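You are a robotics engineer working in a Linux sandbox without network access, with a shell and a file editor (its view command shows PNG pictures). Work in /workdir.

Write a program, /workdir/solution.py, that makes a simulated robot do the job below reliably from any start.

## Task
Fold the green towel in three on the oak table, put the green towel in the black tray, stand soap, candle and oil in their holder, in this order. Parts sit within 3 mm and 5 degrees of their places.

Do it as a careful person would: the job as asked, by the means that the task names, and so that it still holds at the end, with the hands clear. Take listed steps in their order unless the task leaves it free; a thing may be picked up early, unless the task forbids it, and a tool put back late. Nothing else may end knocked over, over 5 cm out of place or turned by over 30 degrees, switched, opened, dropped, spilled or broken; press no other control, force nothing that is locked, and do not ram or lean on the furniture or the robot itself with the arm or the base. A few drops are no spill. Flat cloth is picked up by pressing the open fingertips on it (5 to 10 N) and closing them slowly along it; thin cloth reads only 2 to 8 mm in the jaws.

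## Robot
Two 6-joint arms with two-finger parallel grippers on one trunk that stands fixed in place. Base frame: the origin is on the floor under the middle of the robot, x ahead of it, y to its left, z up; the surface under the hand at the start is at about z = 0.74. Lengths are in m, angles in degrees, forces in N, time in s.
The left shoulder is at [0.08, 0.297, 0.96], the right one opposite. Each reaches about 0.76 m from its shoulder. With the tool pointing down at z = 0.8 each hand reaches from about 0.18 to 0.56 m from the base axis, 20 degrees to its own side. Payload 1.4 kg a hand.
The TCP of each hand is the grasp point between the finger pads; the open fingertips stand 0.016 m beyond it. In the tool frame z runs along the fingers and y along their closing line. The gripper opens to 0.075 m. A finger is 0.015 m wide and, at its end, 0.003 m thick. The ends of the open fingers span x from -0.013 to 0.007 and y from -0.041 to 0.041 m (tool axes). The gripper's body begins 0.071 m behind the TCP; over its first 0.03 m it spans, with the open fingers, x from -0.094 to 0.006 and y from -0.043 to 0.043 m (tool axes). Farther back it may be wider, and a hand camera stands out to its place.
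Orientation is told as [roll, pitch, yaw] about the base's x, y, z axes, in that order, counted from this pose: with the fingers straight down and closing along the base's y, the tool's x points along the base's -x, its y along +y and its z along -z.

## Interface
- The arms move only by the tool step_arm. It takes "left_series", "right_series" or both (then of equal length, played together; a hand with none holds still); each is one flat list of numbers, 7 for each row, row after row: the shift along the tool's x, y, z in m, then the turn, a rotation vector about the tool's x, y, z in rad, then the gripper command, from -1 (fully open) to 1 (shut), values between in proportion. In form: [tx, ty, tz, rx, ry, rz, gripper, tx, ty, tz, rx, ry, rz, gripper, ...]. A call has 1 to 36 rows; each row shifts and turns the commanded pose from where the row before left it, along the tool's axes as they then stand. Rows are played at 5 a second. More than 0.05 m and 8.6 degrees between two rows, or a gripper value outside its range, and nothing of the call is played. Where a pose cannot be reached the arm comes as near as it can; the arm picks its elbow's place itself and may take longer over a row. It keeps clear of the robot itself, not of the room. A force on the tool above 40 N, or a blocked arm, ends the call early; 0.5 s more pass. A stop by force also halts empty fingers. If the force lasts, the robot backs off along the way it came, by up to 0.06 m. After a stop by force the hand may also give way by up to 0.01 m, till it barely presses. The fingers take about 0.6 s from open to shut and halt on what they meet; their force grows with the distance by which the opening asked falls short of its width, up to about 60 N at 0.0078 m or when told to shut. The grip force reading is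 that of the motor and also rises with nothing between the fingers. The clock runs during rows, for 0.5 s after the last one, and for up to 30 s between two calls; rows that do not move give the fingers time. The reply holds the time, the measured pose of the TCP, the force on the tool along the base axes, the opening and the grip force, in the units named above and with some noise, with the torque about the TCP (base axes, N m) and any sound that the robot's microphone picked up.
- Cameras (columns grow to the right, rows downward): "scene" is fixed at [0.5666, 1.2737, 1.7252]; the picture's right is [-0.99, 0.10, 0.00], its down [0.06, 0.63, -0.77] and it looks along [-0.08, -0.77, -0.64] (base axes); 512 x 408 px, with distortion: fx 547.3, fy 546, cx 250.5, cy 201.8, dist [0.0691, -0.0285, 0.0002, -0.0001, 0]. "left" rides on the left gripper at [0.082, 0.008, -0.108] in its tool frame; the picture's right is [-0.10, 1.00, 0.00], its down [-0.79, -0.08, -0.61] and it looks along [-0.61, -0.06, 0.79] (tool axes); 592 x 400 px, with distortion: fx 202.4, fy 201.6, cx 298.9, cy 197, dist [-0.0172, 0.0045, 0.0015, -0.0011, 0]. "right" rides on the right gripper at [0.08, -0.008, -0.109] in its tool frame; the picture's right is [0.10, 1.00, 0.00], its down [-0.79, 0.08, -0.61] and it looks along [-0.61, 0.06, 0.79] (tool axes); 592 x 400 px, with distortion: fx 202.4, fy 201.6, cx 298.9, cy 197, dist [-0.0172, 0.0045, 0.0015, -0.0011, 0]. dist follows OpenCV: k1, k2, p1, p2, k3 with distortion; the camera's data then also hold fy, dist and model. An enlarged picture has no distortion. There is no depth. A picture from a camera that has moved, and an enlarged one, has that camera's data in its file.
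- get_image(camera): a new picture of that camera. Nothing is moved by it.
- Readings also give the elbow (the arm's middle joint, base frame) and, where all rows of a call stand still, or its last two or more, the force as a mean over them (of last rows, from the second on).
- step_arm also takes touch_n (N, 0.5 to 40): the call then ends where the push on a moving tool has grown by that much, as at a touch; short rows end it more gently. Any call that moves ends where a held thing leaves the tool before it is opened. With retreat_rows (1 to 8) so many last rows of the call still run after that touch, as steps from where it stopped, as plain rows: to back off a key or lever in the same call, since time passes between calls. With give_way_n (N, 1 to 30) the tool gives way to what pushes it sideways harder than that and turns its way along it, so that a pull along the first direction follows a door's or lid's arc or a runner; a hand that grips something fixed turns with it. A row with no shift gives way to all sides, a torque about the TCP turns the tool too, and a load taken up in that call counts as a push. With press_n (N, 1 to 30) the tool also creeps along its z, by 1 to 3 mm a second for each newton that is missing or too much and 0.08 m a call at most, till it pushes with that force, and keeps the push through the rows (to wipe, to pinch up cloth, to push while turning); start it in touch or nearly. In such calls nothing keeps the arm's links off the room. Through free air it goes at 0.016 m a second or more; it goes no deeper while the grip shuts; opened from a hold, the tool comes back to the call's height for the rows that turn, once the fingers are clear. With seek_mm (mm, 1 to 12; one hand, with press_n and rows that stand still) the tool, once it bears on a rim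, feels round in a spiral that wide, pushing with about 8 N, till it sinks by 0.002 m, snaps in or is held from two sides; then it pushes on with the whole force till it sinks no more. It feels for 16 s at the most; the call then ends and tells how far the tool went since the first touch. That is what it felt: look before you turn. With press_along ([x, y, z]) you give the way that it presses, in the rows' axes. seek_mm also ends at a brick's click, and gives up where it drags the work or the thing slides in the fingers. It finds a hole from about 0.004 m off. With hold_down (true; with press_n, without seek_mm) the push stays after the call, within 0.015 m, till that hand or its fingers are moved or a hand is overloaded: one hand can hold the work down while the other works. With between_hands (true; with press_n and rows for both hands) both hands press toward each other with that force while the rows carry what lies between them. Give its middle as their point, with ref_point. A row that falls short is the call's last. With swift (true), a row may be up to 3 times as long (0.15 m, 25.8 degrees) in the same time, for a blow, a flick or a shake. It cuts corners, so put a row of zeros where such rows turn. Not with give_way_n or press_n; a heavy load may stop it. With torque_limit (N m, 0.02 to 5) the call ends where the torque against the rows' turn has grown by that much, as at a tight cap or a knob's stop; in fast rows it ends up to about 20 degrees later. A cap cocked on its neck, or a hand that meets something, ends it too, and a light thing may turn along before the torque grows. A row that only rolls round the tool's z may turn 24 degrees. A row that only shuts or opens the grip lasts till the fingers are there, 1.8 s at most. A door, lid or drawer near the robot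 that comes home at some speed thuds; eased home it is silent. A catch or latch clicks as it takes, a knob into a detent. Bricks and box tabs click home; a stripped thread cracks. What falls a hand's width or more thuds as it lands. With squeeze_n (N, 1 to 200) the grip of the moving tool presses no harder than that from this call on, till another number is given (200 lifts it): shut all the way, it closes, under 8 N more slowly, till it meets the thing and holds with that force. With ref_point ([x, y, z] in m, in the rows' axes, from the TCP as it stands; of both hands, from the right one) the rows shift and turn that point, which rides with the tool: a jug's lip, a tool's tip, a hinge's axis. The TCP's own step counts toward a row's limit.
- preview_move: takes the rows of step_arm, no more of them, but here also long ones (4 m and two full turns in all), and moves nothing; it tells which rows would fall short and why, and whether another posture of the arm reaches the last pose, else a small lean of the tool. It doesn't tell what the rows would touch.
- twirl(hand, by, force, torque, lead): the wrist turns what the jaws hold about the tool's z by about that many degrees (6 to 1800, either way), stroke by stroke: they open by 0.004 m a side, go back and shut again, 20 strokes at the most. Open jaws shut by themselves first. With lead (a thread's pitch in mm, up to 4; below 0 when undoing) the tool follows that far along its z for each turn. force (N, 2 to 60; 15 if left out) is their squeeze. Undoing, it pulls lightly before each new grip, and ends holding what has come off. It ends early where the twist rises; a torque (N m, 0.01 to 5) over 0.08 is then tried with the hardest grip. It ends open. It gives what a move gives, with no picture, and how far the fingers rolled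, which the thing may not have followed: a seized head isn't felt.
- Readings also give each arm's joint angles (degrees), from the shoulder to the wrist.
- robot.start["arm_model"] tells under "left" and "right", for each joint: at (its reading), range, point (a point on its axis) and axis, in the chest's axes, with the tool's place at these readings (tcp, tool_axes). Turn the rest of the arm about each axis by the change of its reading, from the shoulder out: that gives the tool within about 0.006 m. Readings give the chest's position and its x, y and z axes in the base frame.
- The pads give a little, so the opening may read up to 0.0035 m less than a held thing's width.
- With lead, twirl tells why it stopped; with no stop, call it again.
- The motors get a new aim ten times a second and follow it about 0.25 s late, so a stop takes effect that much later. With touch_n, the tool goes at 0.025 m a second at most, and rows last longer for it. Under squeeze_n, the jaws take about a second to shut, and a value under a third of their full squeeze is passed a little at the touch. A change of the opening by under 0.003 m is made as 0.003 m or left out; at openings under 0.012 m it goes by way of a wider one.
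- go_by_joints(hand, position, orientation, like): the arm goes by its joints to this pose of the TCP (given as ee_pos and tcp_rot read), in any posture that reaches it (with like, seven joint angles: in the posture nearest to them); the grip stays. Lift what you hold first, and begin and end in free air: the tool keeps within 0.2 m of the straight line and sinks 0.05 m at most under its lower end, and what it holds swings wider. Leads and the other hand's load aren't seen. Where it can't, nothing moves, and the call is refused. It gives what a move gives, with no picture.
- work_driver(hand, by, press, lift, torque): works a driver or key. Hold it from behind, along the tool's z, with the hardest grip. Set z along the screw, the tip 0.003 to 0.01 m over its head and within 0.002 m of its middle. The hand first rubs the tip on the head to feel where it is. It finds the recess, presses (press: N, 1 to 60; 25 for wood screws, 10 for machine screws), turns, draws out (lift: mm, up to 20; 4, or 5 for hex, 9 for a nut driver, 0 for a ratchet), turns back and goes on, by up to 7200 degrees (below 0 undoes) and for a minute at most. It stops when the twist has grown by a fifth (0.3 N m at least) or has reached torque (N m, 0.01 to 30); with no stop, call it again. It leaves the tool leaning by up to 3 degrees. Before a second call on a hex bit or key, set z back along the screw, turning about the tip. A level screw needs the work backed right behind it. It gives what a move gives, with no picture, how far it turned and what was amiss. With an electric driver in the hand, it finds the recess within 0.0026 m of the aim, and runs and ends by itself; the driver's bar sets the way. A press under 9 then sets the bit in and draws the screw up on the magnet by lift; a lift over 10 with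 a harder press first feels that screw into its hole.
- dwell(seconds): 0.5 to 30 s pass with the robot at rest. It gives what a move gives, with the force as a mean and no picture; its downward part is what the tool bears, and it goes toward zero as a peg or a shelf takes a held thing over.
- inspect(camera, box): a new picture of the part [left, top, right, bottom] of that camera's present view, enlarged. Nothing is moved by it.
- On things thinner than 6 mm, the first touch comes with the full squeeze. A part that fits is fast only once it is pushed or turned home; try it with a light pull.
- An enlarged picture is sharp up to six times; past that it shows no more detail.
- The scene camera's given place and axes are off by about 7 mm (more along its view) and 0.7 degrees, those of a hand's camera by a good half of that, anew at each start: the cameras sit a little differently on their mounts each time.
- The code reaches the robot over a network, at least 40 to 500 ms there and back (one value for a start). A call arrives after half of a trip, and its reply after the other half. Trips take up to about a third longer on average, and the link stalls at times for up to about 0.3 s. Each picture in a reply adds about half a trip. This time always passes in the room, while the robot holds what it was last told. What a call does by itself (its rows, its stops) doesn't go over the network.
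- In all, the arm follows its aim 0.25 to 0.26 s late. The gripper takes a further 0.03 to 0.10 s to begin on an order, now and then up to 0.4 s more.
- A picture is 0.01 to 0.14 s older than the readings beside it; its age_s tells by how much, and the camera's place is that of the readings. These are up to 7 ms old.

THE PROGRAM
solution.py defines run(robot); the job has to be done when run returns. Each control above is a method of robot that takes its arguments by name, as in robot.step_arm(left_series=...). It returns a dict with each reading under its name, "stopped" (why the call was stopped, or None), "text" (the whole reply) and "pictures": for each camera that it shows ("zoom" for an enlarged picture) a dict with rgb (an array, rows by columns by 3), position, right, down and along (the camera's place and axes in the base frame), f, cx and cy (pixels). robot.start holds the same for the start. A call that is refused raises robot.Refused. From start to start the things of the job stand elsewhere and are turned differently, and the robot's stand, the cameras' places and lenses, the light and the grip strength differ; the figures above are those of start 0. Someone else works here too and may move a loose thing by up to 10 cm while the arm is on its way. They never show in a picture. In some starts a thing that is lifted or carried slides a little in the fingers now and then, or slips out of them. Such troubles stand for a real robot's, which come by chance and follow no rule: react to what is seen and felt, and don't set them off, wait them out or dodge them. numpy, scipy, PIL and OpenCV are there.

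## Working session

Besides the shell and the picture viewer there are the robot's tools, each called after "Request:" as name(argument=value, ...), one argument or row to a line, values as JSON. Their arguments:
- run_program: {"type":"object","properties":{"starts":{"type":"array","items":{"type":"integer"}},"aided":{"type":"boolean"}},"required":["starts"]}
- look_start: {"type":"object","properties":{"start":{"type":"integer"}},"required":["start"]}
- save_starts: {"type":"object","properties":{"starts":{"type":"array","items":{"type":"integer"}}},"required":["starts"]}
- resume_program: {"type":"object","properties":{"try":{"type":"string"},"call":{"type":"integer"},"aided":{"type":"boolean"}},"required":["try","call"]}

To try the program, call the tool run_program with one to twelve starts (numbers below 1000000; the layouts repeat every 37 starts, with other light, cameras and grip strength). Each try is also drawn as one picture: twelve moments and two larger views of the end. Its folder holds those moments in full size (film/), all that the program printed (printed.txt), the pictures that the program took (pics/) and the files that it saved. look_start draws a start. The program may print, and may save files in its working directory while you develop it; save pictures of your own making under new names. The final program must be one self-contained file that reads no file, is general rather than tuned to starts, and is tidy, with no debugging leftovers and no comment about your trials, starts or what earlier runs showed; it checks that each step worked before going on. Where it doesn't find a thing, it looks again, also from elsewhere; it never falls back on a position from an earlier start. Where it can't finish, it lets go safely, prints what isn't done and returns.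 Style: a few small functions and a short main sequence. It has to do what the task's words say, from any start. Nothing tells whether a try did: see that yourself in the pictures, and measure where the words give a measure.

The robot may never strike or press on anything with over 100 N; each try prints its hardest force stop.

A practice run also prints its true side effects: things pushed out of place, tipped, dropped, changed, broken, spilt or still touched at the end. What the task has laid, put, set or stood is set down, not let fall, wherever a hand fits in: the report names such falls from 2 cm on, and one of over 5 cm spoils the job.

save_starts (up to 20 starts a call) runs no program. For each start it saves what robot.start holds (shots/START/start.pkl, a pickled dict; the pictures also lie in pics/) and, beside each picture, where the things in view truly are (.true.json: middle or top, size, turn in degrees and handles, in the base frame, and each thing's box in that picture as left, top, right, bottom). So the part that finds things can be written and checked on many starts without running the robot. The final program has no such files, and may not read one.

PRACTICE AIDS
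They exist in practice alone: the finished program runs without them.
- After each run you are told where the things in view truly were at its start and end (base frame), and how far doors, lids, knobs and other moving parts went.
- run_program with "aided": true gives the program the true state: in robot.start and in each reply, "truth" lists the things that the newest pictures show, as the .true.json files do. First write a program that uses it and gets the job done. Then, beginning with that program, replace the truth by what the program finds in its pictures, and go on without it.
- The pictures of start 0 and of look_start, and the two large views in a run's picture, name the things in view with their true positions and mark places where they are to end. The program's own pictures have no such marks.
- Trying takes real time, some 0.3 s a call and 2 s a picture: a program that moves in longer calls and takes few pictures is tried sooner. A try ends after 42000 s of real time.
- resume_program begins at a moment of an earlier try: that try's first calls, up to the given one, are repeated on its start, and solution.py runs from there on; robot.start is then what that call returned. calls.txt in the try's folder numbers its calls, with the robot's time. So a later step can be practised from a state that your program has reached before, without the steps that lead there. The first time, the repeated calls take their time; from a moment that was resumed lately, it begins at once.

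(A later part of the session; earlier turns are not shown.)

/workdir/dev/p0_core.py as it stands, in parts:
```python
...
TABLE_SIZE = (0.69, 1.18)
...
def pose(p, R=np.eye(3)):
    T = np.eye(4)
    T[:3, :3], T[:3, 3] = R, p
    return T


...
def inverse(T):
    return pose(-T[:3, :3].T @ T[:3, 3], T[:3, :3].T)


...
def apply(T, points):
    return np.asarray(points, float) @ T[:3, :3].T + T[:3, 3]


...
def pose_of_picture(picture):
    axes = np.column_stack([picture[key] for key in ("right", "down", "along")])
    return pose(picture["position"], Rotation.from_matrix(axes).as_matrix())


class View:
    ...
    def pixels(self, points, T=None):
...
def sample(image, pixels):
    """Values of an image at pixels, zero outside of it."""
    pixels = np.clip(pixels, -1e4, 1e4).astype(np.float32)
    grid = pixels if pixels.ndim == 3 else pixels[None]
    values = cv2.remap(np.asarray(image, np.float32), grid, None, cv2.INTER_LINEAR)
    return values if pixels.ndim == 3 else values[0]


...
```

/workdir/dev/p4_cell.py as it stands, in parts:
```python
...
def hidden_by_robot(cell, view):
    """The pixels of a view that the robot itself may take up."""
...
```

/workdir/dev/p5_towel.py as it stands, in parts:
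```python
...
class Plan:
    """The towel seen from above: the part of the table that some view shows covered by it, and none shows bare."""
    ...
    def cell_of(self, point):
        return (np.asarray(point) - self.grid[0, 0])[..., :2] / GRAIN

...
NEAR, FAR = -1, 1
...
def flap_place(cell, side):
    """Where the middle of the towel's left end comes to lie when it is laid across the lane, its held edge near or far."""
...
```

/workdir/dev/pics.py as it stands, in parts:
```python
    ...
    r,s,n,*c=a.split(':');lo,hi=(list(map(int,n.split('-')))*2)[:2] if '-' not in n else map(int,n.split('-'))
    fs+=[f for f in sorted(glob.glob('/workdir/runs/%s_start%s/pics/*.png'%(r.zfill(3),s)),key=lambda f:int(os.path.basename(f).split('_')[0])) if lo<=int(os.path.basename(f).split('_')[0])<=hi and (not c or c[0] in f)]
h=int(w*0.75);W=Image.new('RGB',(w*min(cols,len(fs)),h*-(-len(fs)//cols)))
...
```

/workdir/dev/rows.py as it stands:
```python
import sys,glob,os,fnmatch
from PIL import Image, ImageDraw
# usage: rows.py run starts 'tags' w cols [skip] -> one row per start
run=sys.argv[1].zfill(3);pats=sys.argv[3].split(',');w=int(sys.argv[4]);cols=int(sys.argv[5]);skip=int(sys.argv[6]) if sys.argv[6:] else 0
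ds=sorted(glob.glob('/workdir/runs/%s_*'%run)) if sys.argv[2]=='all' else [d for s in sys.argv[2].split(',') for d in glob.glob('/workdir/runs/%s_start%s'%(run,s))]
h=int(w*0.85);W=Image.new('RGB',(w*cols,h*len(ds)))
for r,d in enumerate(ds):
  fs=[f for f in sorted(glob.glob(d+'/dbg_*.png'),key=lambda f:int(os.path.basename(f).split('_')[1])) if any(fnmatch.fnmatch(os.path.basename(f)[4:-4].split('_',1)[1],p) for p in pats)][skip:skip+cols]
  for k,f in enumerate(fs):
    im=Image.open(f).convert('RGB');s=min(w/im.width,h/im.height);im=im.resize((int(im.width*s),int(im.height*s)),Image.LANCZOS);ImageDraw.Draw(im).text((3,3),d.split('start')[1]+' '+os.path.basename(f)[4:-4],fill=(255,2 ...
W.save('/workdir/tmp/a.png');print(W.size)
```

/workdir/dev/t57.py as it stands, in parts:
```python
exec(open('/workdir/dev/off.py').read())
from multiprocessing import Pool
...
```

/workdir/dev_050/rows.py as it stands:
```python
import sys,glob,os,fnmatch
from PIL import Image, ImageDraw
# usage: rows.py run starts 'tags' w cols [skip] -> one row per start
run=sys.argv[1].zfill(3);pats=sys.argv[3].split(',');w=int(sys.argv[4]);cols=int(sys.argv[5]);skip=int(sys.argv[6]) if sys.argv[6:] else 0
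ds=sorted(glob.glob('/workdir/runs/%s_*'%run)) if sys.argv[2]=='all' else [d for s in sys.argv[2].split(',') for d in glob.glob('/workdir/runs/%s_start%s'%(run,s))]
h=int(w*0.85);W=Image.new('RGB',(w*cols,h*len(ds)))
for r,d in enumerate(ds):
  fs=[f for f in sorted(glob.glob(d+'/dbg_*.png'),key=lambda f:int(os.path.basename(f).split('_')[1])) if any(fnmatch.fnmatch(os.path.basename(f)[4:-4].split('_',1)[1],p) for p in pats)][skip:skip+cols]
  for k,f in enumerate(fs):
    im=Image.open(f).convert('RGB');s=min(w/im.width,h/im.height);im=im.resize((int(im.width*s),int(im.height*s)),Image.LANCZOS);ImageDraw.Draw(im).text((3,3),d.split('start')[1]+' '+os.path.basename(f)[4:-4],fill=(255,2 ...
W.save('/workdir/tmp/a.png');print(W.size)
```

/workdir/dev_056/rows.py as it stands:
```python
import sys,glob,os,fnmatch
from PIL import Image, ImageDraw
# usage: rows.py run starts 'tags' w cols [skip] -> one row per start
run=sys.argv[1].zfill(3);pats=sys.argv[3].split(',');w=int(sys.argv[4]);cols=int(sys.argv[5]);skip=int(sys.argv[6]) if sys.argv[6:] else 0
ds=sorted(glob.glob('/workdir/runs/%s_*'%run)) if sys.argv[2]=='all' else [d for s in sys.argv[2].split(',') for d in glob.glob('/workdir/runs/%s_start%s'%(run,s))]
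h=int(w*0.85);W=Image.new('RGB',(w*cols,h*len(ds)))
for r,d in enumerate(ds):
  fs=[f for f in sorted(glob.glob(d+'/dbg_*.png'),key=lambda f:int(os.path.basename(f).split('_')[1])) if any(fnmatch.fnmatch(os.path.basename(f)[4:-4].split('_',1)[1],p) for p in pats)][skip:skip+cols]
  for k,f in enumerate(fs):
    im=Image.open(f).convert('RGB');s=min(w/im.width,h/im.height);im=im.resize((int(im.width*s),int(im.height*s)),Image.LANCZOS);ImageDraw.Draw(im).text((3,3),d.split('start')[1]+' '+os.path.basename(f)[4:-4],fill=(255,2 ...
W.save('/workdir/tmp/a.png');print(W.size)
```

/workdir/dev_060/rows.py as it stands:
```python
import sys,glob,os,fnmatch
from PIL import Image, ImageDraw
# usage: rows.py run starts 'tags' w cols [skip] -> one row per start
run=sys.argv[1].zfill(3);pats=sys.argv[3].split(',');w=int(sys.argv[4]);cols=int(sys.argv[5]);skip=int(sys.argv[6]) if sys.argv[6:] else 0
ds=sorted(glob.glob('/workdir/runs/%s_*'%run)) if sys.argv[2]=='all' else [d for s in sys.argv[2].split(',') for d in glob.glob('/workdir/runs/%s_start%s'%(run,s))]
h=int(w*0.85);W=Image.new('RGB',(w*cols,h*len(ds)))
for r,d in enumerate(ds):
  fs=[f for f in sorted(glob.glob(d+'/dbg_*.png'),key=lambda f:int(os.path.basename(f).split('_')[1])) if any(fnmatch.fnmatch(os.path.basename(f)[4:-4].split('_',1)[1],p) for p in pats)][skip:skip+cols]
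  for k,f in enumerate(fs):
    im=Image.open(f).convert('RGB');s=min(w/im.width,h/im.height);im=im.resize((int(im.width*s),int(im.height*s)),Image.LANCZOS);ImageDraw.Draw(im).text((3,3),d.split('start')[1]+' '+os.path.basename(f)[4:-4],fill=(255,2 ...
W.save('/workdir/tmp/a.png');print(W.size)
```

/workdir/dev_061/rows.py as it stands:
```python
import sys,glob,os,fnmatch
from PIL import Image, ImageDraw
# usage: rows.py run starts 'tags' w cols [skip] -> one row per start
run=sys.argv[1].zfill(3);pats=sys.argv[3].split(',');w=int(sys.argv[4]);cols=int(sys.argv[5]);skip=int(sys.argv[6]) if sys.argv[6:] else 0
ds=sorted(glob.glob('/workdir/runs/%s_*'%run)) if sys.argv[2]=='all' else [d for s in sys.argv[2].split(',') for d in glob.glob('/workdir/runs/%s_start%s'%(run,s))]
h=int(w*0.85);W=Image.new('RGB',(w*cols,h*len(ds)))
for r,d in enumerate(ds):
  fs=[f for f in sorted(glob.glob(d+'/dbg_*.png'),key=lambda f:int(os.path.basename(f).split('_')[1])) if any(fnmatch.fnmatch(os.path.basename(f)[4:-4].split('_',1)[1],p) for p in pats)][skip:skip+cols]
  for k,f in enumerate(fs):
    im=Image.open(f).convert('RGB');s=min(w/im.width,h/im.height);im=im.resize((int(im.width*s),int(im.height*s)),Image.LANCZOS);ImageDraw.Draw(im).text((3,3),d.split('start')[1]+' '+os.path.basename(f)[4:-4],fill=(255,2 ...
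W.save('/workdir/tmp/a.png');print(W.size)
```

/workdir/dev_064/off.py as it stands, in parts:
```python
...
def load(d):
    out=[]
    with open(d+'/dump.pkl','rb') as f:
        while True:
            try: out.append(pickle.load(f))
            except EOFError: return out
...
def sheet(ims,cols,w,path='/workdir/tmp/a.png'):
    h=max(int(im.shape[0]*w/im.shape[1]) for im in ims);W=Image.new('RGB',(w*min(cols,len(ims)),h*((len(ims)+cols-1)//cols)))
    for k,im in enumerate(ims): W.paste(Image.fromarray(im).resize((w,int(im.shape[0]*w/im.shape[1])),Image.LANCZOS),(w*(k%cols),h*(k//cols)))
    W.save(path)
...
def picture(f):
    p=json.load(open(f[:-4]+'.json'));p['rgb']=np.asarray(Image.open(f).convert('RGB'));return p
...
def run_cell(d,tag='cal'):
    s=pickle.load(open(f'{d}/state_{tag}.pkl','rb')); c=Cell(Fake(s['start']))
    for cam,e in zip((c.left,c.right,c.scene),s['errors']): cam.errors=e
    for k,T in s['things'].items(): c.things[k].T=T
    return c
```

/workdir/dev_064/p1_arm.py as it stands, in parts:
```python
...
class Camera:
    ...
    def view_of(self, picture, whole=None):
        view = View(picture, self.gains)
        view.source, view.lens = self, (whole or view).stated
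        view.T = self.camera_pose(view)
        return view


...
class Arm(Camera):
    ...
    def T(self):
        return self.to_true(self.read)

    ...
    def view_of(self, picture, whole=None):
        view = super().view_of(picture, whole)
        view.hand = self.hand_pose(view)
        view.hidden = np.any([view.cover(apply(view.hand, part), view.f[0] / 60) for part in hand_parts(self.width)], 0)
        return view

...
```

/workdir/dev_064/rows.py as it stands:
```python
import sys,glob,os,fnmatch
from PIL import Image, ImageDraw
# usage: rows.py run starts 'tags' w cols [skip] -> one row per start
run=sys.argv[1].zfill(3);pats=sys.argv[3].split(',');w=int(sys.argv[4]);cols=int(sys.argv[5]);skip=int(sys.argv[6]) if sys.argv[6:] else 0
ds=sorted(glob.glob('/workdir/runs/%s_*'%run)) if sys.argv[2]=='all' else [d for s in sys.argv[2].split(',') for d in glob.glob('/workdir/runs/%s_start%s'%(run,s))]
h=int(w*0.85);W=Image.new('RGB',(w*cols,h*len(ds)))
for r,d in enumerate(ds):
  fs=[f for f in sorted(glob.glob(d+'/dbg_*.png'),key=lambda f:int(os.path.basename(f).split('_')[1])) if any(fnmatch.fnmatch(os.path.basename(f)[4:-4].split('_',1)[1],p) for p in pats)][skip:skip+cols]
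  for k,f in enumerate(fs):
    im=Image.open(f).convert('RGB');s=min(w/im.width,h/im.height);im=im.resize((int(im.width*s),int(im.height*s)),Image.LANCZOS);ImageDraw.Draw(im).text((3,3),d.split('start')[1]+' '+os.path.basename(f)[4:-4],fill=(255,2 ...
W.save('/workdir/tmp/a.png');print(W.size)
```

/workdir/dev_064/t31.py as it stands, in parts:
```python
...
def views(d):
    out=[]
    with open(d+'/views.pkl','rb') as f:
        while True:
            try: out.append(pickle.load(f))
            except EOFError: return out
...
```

```bash
cd /workdir; python dev/t52.py 69; grep -h WHY runs/069*/log.txt | sort | uniq -c
```

```text
2014 
    r:c2@23 l:c1@38 S441 again | near99 l:c0@38 r:c2@80 S455 r:c1@35 S204 S224 NOTOPEN
    r:c1@34 l:c3@74 S431 again | near41 REACH@take_short_edge/take_free_edge
    r:c1@78 l:c3@79 S416 again | near62 l:c2@26 r:c1@77 S428 turned again | far112 l:c3@33 r:c0@46 S422 r:c2@37 S219 S258 swap29/29 S230 S242 GOOD
204 EXC
60 
    r:c2@28 REACH@take_short_edge/draw_out
    r:c1@42 l:c3@35 S458 again | near74 NO CORNER OF THE TOWEL IS WITHIN REACH ['STEP', 'FOLD@take_short_edge/take_free_edge
    r:c1@30 l:c2@64 S427 again | near74 l:c2@43 r:c1@22 S428 again | far60 l:c3@60 r:c1@41 S482 again | near77 l:c3@43 r:c0@86 S446 again | far60 l:c3@43 r:c0@42 S465 again | near77 l:c2@39 r:c1@34 S421 r:c3@16 S222 S236 swap29/29 S218 S237 GOOD
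62 
    r:c2@24 l:c1@25 S429 again | near93 l:c0@20 r:c2@40 S473 r:c1@26 S209 S267 swap17/17 S105 S114 A MOVE WAS STOPPED: STOPPED IN ROW 12 (RIGHT HAND): T@hang_and_lay/lead
    r:c0@86 l:c2@102 S449 again | near56 l:c3@44 r:c1@77 S337 | far123 l:c2@30 NOPINCH@take_short_edge/take_free_edge
    r:c1@30 l:c2@33 S412 r:c3@35 S228 S253 swap28/28 S222 S241 GOOD
66 
    r:c2@21 l:c1@27 S436 again | near136 l:c0@24 r:c3@30 S431 turned again | far139 l:c1@30 r:c2@37 S435 turned again | near137 l:c0@26 r:c3@29 S438 turned again | far138 l:c1@28 r:c2@38 S434 turned again | near139 l:c0@27 r:c3@32 S435 turned again | far132 l:c1@31 r:c2@39 THE TOWEL DOES NOT COME OPEN ['STEP', 'FOLD_TOWEL', '@fold_towel/spread_out
    r:c2@24 l:c1@29 S437 again | near135 l:c3@187 r:c2@32 S365 turned again | far81 l:c1@80 r:c2@14 S475 again | near97 l:c0@23 r:c3@15 S388 turned again | far129 NO CORNER OF THE TOWEL IS WITHIN REACH ['STEP', 'FOLD@take_short_edge/take_free_edge
    r:c2@42 l:c1@30 S433 again | near136 NO CORNER OF THE TOWEL IS WITHIN REACH ['STEP', 'FOLD@take_short_edge/take_free_edge
67 
    r:c2@31 l:c1@34 S421 again | near123 l:c0@24 r:c3@21 S424 r:c1@39 S252 S237 swap19/19 S157 S158 swap16/23 S218 S256 swap29/29 S229 S247 GOOD
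    r:c2@47 l:c3@37 S365 again | near46 NO CORNER OF THE TOWEL IS WITHIN REACH ['STEP', 'FOLD@take_short_edge/take_free_edge
    r:c1@117 l:c3@27 S424 r:c0@30 S207 S222 NOTOPEN
70 
    r:c2@26 l:c1@31 S444 again | near110 l:c0@48 r:c3@66 S373 turned r:c1@28 S223 S255 NOTOPEN
    r:c1@14 l:c3@56 S397 r:c2@34 S246 S281 NOTOPEN
    r:c2@39 l:c0@73 S499 r:c1@36 S238 S275 swap29/29 S227 S244 GOOD
71 
    r:c2@26 l:c1@77 S511 again | near72 l:c0@40 r:c2@78 S425 r:c1@29 S205 S210 swap21/22 S199 S197 NOTOPEN
    r:c2@10 l:c0@82 S444 r:c1@37 S201 S221 swap16/16 S134 S141 NOTOPEN
    r:c2@37 l:c0@56 S460 again | near48 l:c0@44 r:c3@102 S435 again | far79 l:c1@25 r:c3@24 S529 r:c0@27 S237 S270 swap18/29 S225 S235 swap13/29 S230 S250 swap15/29 S223 S243 GOOD
1 7 5 14
      8 WHY a corner of the towel is out of reach
     21 WHY no second corner of the towel lies open
```

```bash
cd /workdir; tail -8 runs/069_start204/log.txt; grep -v '^  #' runs/069_start60/log.txt | cut -c1-170 | sed -n 1,40p; python dev/rows.py 69 2014,62,67,70,71,66 long,flaps,hang,near 200 10 1
```

```text
  File "numpy/random/_generator.pyx", line 5082, in numpy.random._generator.default_rng
  File "numpy/random/_pcg64.pyx", line 123, in numpy.random._pcg64.PCG64.__init__
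  File "numpy/random/bit_generator.pyx", line 535, in numpy.random.bit_generator.BitGenerator.__init__
  File "numpy/random/bit_generator.pyx", line 315, in numpy.random.bit_generator.SeedSequence.__init__
  File "numpy/random/bit_generator.pyx", line 389, in numpy.random.bit_generator.SeedSequence.get_assembled_entropy
  File "numpy/random/bit_generator.pyx", line 140, in numpy.random.bit_generator._coerce_to_uint32_array
  File "numpy/random/bit_generator.pyx", line 70, in numpy.random.bit_generator._int_to_uint32_array
ValueError: expected non-negative integer
START 60
TABLE [ 0.494 -0.34 ] 0.2
STATE cal call 0
LANE [ 0.3  -0.27] 0
ASIDE soap left [0.315 0.038] [0.4  0.08] tilt 0
pick 0.97 [-0.5 -0.2]
ASIDE oil left [ 0.333 -0.046] [0.43 0.17] tilt 0
pick 0.71 [0.3 1.3]
Trouble: a move was stopped: stopped in row 8 (left hand): the held thing left the tool; the commanded pose is now the measured one
FAILED a move was stopped: stopped in row 8 (left hand): the held thing left the tool; the commanded pose is now the measured one ['clear_lane', 'set_aside', 'set_on_tabl
STATE fail call 27
find soap scene 0.77 1.0
examine soap [0. 0. 1.] [-0.   1.5  0.  -1. ]
find candle scene 1.0 1.0
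examine candle [0. 0. 1.] [0.7 0.9 0.5 0. ]
find oil scene 0.85 1.0
examine oil [0. 0. 1.] [ 0.8  1.3  0.  -0. ]
find holder scene 0.92 1.0
SURVEY [0.3 0.8 0.  0. ]
LANE [ 0.3  -0.27] 0
ASIDE oil left [0.384 0.027] [0.43 0.17] tilt 0
pick 0.63 [-0.1  0.4]
Trouble: a move was stopped: stopped in row 6 (left hand): the held thing left the tool; the commanded pose is now the measured one
FAILED a move was stopped: stopped in row 6 (left hand): the held thing left the tool; the commanded pose is now the measured one ['clear_lane', 'set_aside', 'set_on_tabl
STATE fail call 73
find soap scene 0.97 1.0
examine soap [0. 0. 1.] [ 0.   1.4  0.  -1.5]
find candle scene 1.0 1.0
examine candle [0. 0. 1.] [0.7 1.1 0.5 0. ]
find oil scene 0.25 1.0
examine oil [-0.93  0.36  0.  ] [1.4 1.6 0.5 0. ]
find holder scene 0.92 1.0
SURVEY [0.3 0.8 0.  0. ]
LANE [ 0.3  -0.27] 0
ASIDE candle left [ 0.263 -0.176] [0.43 0.17] tilt 20
pick 0.18 [19.6 -1. ]
Trouble: the candle is not where it was
FAILED the candle is not where it was ['clear_lane', 'set_aside', 'pick']
STATE fail call 113
find soap scene 0.97 1.0
(2000, 1020)
```

View /workdir/tmp/a.png

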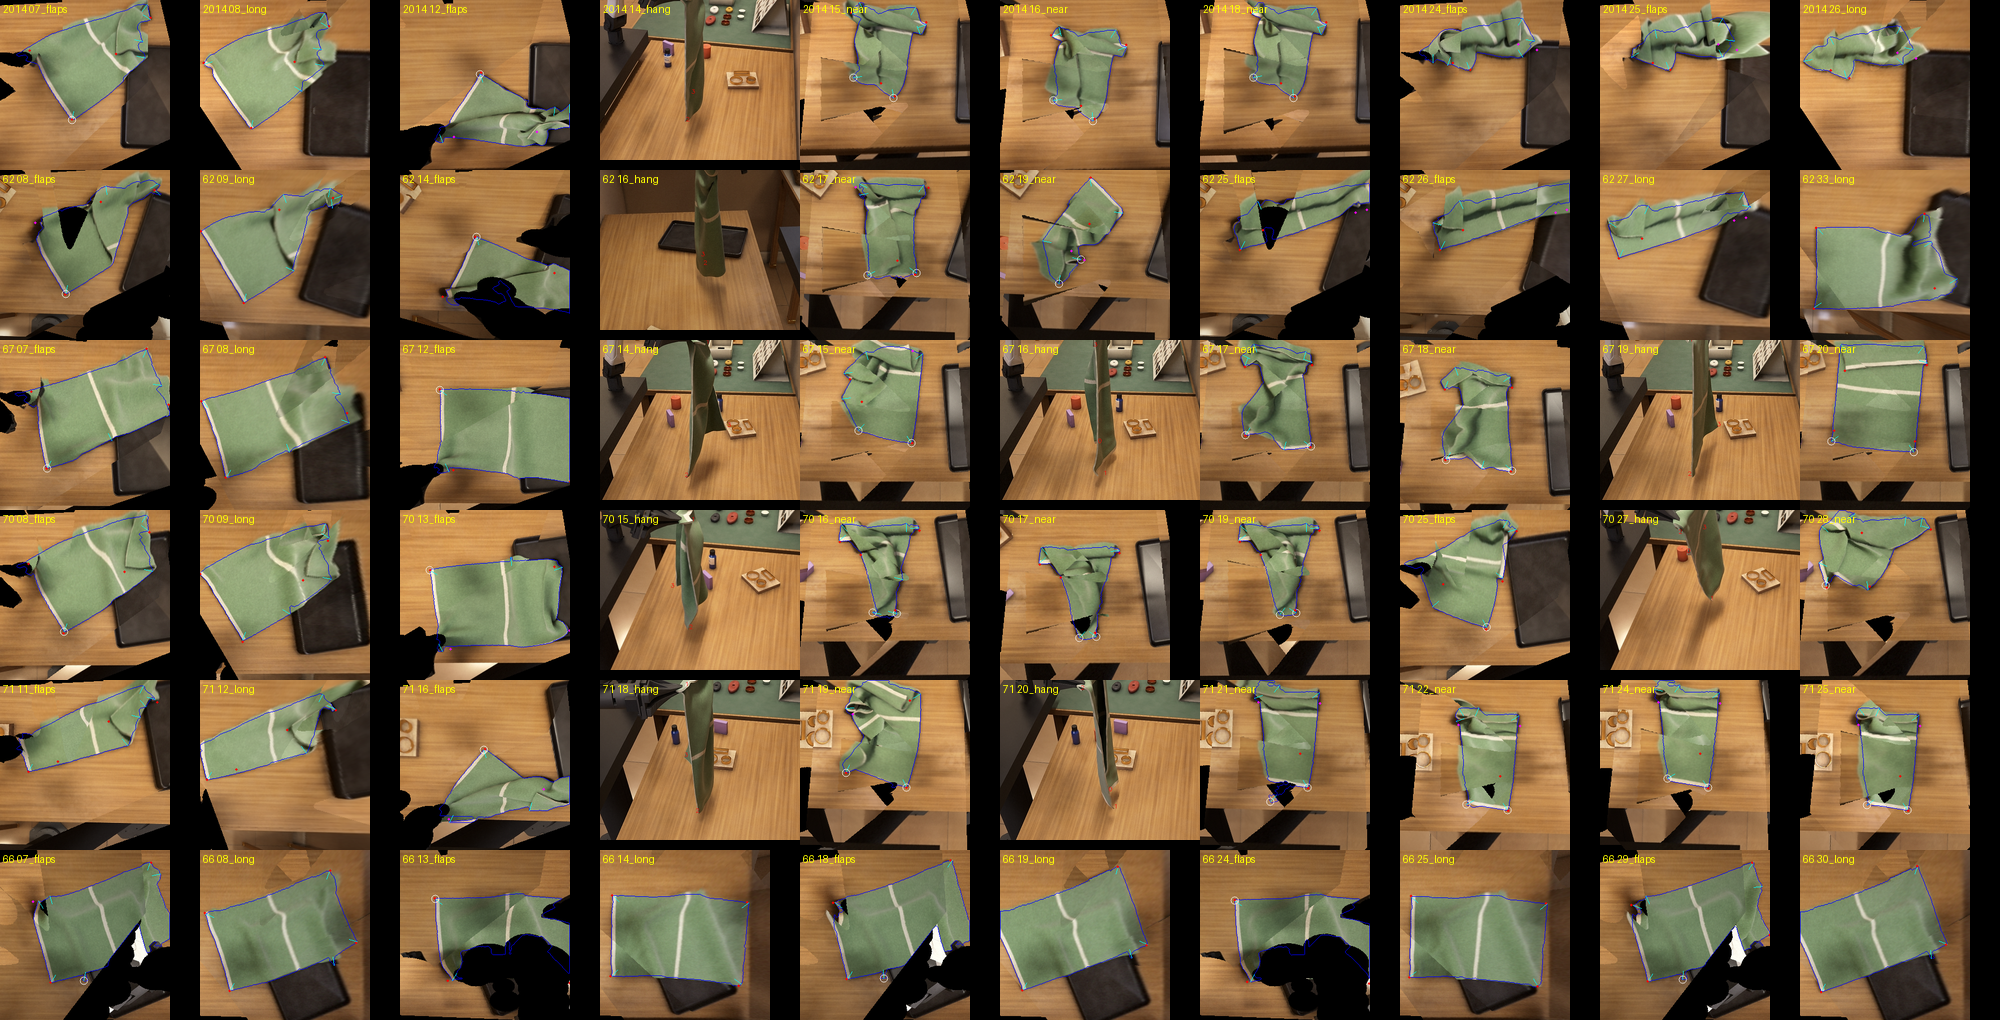

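```bash
cd /workdir; cat > dev/sel.py <<'EOF'
import sys,glob,os
from PIL import Image, ImageDraw
# usage: sel.py w cols run:start:n,n,a-b ...
w,cols=int(sys.argv[1]),int(sys.argv[2]);fs=[]
for a in sys.argv[3:]:
    r,s,ns=a.split(':')
    for n in ns.split(','):
        lo,hi=(list(map(int,n.split('-')))*2)[:2] if '-' not in n else map(int,n.split('-'))
        for i in range(lo,hi+1): fs+=glob.glob('/workdir/runs/%s_start%s/dbg_%02d_*'%(r.zfill(3),s,i))
h=int(w*0.88);W=Image.new('RGB',(w*min(cols,len(fs)),h*-(-len(fs)//cols)))
for k,f in enumerate(fs):
    im=Image.open(f).convert('RGB');s=min(w/im.width,h/im.height);im=im.resize((int(im.width*s),int(im.height*s)),Image.LANCZOS);ImageDraw.Draw(im).text((3,3),f.split('start')[1].replace('/dbg_',' ')[:-4],fill=(255,255,0));W.paste(im,(w*(k%cols),h*(k//cols)))
W.save('/workdir/tmp/a.png');print(W.size)
EOF
for s in 66 67 60 62 2014; do echo $s $(ls runs/069_start$s/dbg* | xargs -n1 basename | sed 's/dbg_//; s/.png//' | sort -n | grep -E 'long|fail|heap' | tr '\n' ' '); done; grep -v '^  #' runs/069_start66/log.txt | cut -c1-110 | sed -n '/LONGEDGE 1 0.132/,$p' | grep -v -E 'STATE|Trouble|AGAIN|FAILED'
```

```text
66 02_heap 08_long 14_long 19_long 25_long 30_long 36_long 39_fail 41_heap 48_long 53_long 59_long 64_long 65_fail 68_heap 75_long 76_fail
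67 02_heap 08_long 28_heap 35_long 36_fail 38_heap 48_fail
60 25_heap 28_fail 30_heap 37_long 38_fail 41_heap 48_long 54_long 60_long 66_long 73_long
62 03_heap 09_long 18_fail 20_heap 27_long 33_long 38_fail 41_heap
2014 02_heap 08_long 17_fail 19_heap 26_long 27_fail 29_heap 36_long 41_long
LONGEDGE 1 0.132
P l 0 5.4 t 24 w -45 l:c1@31
P r 0 5.3 t 0 w -15 l:c1@28 r:c2@39
TROUBLE the towel does not come open
TRY 1
SLIDE right [ 0.494 -0.312] [0.38 0.05] 0.023
P r 0 6.6 t 16 w -15 r:c2@24
END [0.29 0.31] -109 0.31 [-2 -4 -2]
P l 0 3.4 t 0 w -60 l:c1@29 r:c2@21
S 437 l:c1@32 r:c2@16
WHY no second corner of the towel lies open
LONGEDGE -1 0.135
P l 0 5.1 t 36 w 90 l:c3@187
P r 0 5.4 t 40 w 15 l:c3@192 r:c2@32
S 365 l:c3@213 r:c2@20
TURNED
WHY a corner of the towel is out of reach
LONGEDGE 1 0.081
P l 0 5.3 t 24 w -45 l:c1@80
P r 0 7.2 t 4 w -38 l:c1@80 r:c2@14
S 475 l:c1@106 r:c2@21
WHY no second corner of the towel lies open
LONGEDGE -1 0.097
P l 0 5.9 t 0 w 45 l:c0@23
P r 0 5.4 t 4 w 30 l:c0@31 r:c3@15
S 388 l:c0@66 r:c3@21
TURNED
WHY a corner of the towel is out of reach
LONGEDGE 1 0.129
TROUBLE no corner of the towel is within reach
TRY 2
SLIDE right [ 0.375 -0.014] [0.38 0.04] 0.024
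P r 0 3.4 t 0 w 0 r:c2@42
END [0.6  0.07] -137 0.4 [ -3   3 -17]
P l 0 5.1 t 28 w -30 l:c1@30 r:c2@39
S 433 l:c1@31 r:c2@31
WHY no second corner of the towel lies open
LONGEDGE -1 0.136
TROUBLE no corner of the towel is within reach
```

```bash
cd /workdir; python dev/sel.py 280 7 69:66:36,39,41,48,50,53,55,56,59,64,75 69:67:35 69:60:25,26,27,28,37 69:62:35,38 69:2014:26,27
```

```text
(1960, 738)
```

View /workdir/tmp/a.png

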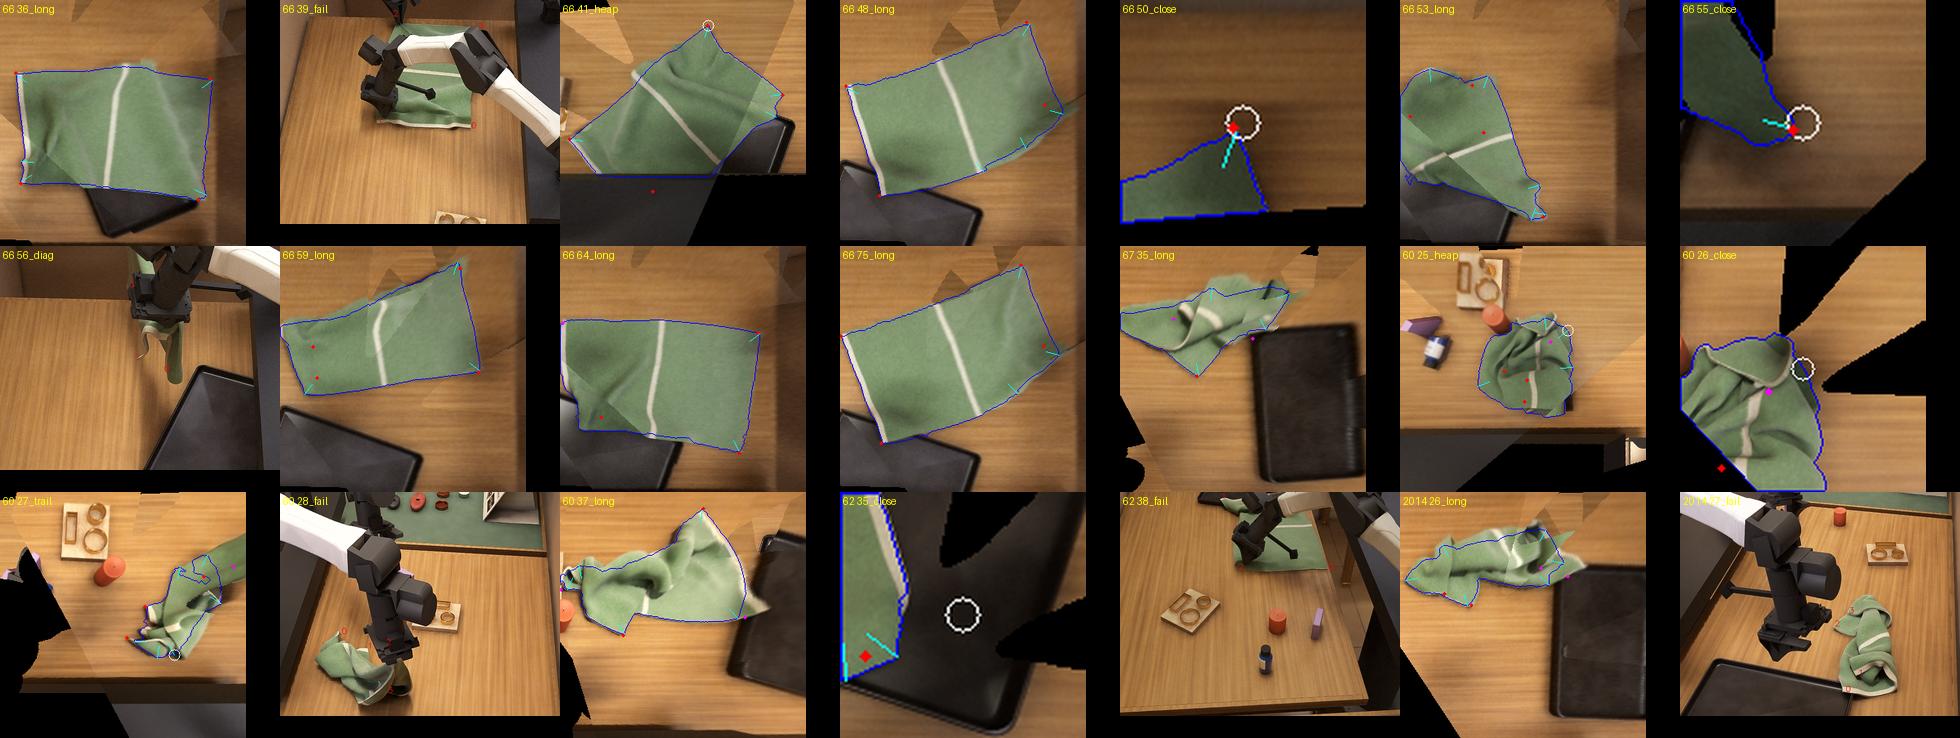

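```bash
cd /workdir; cat > dev/t58.py <<'EOF'
exec(open('/workdir/dev/off.py').read())
import os
ims=[]
for st,n in ((67,35),(60,37),(60,54),(60,60),(2014,26)):
    d='/workdir/runs/069_start%d'%st; c=run_cell(d); s=pickle.load(open(d+'/state_fail.pkl','rb')); c.lane=s['lane']
    c.left.wall=c.right.wall=c.table.T@pose([TABLE_SIZE[0]/2,0,0])
    fs=sorted(glob.glob(d+'/pics/*.png'),key=lambda f:int(os.path.basename(f).split('_')[0])); names=[os.path.basename(f).split('_')[1][:-4] for f in fs]
    idx=[i for i in range(len(fs)) if names[i:i+5]==['right','left','left','scene','zoom']]
    longs=sorted(int(os.path.basename(f).split('_')[1]) for f in glob.glob(d+'/dbg_*_long.png'))
    i=idx[longs.index(n)]; views=[]
    for f,nm in zip(fs[i:i+3],names[i:]):
        a=getattr(c,nm); p=picture(f); a.read=pose_of_picture(p)@inverse(a.mount); a.width=0.055; views.append(a.view_of(p))
    whole=c.scene.view_of(picture(fs[i+3])); views=[c.scene.view_of(picture(fs[i+4]),whole)]+views
    mid=apply(flap_place(c,FAR),[0,-0.18,0])
    for vs in [[v] for v in views]+[views]:
        plan=Plan(c,vs,mid,0.36); v=vs[-1]; px=v.pixels(plan.grid); im=np.uint8(np.clip(sample(v.rgb,px),0,1)*255); im[sample(hidden_by_robot(c,v),px)>0.5]//=2
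        im[plan.unseen,2]=255
        for tip in plan.tips: cv2.line(im,tuple(plan.cell_of(tip.point).astype(int)),tuple(plan.cell_of(tip.point+0.03*tip.inward).astype(int)),(255,0,0),2)
        ims.append(np.ascontiguousarray(im.transpose(1,0,2)[::-1,::-1]))
sheet(ims,5,300)
EOF
python dev/t58.py
```

```text
(no output)
```

View /workdir/tmp/a.png

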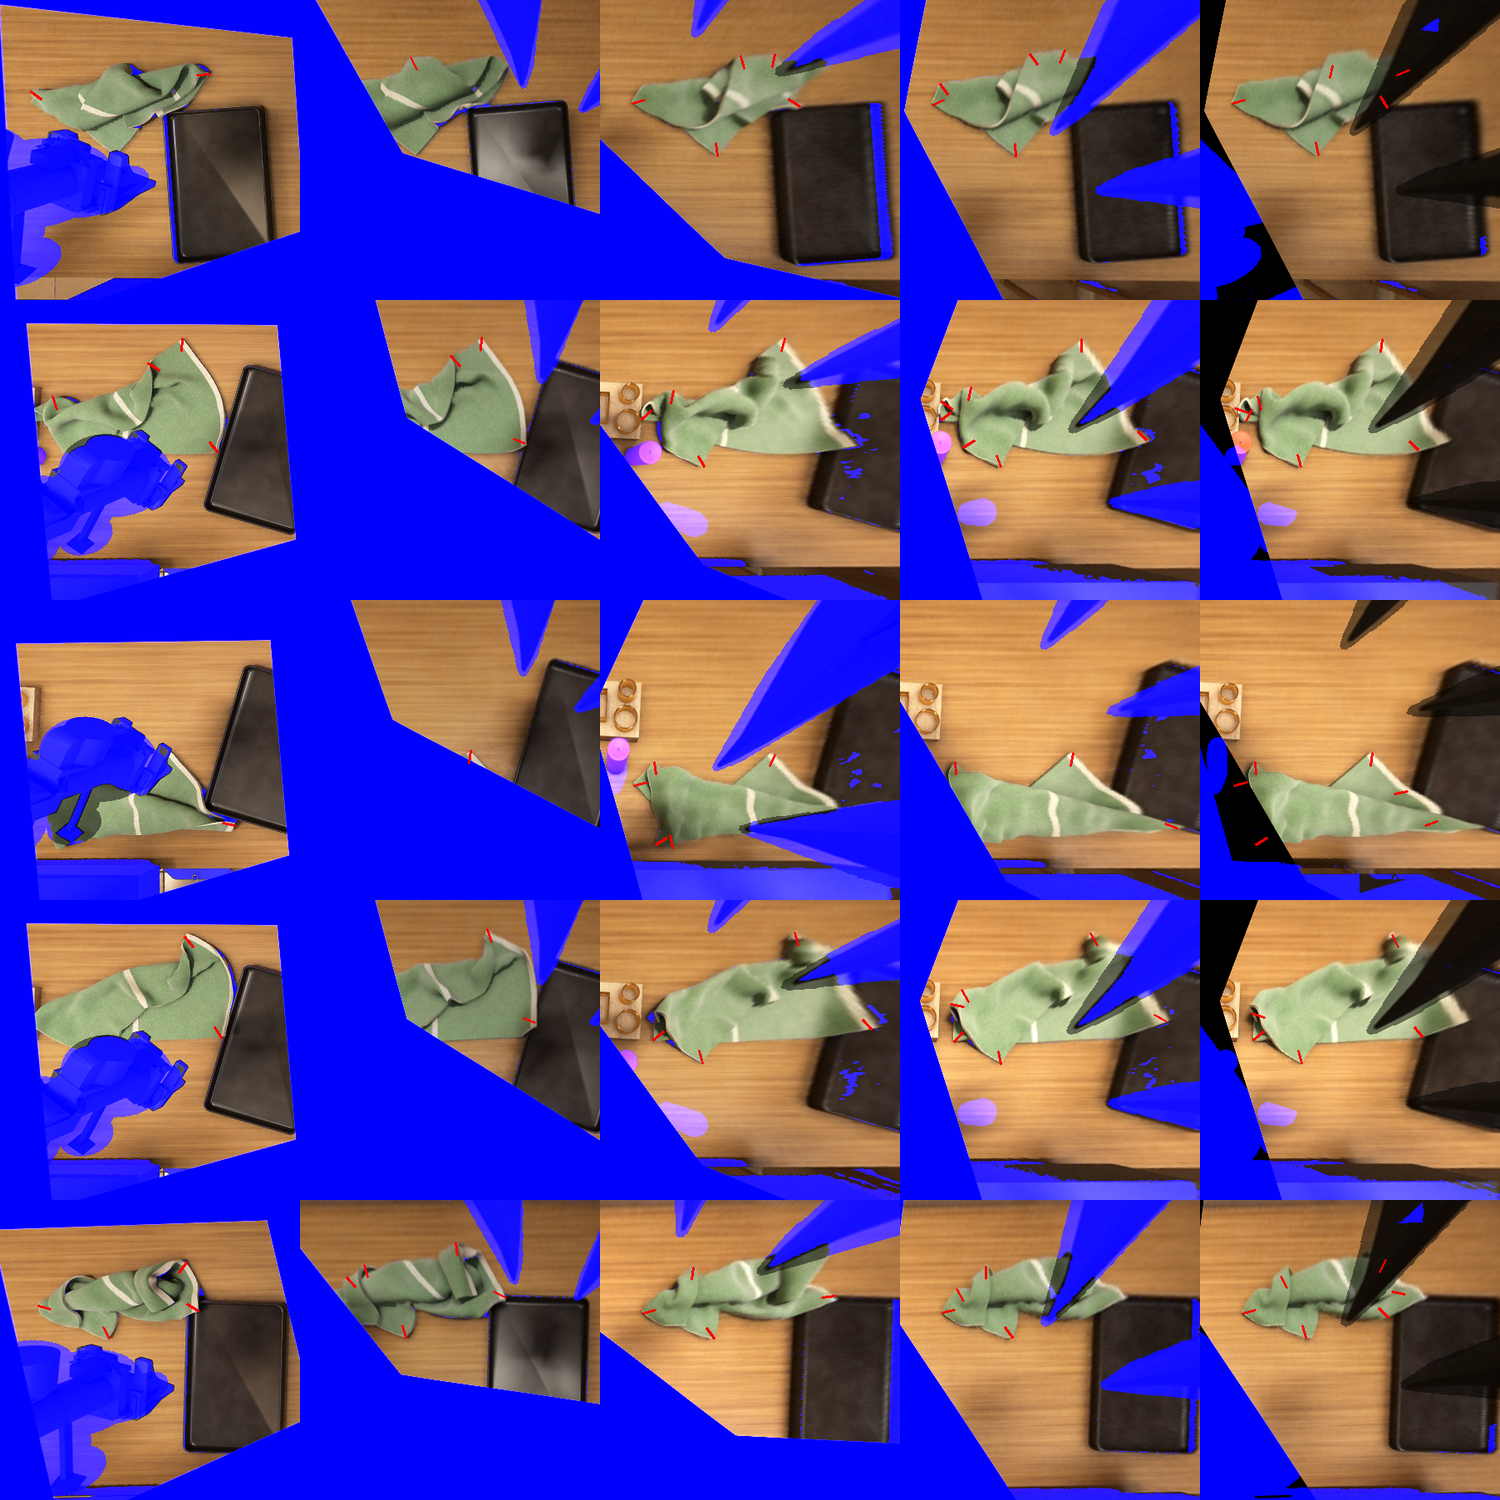

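```bash
cd /workdir; ls; ls dev; wc -l dev/p*.py; cat dev/build.sh dev/final.sh
```

```text
__pycache__
dev
dev_018
dev_020
dev_023
dev_024
dev_030
dev_033
dev_035
dev_037
dev_040
dev_044
dev_050
dev_056
dev_060
dev_061
dev_064
pics
runs
shots
solution.py
solution_061.py
solution_064.py
start0
tmp
base.py
build.sh
calib_data.py
calib_fit.py
dbg.py
e1.py
ed.py
ends.py
exp.py
final.sh
grid.py
hangs.py
lay.py
lg.sh
msheet.py
off.py
p0_core.py
p1_arm.py
p2_things.py
p3_calib.py
p4_cell.py
p5_towel.py
p6_lane.py
p7_fold.py
p8_items.py
p9_main.py
pics.py
rows.py
sel.py
sheet.py
show.py
stats.py
stats2.py
t1.py
t10.py
t11.py
t12.py
t13.py
t14.py
t15.py
t16.py
t17.py
t18.py
t19.py
t2.py
t20.py
t21.py
t22.py
t23.py
t24.py
t25.py
t26.py
t27.py
t28.py
t29.py
t3.py
t30.py
t31.py
t32.py
t33.py
t34.py
t4.py
t40.py
t41.py
t42.py
t43.py
t44.py
t45.py
t46.py
t47.py
t48.py
t49.py
t5.py
t50.py
t51.py
t52.py
t53.py
t54.py
t55.py
t56.py
t57.py
t58.py
t6.py
t7.py
t8.py
t9.py
undef.py
x1.py
x10.py
x11.py
x12.py
x13.py
x14.py
x15.py
x16.py
x17.py
x18.py
x19.py
x2.py
x20.py
x21.py
x22.py
x23.py
x24.py
x25.py
x26.py
x3.py
x4.py
x5.py
x6.py
x7.py
x8.py
x9.py
   275 dev/p0_core.py
   292 dev/p1_arm.py
   261 dev/p2_things.py
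   130 dev/p3_calib.py
   171 dev/p4_cell.py
   460 dev/p5_towel.py
    38 dev/p6_lane.py
   308 dev/p7_fold.py
   348 dev/p8_items.py
    87 dev/p9_main.py
    11 dev/pics.py
  2381 total
#!/bin/bash
cd /workdir; cat dev/p[0-9]_*.py dev/dbg.py dev/$1.py > solution.py; python -m py_compile solution.py
python /workdir/dev/undef.py
#!/bin/bash
cd /workdir; cat dev/p[0-9]_*.py | grep -v ' #D$' > solution.py; python -m py_compile solution.py
python /workdir/dev/undef.py; python -m pyflakes solution.py 2>/dev/null; wc solution.py
```

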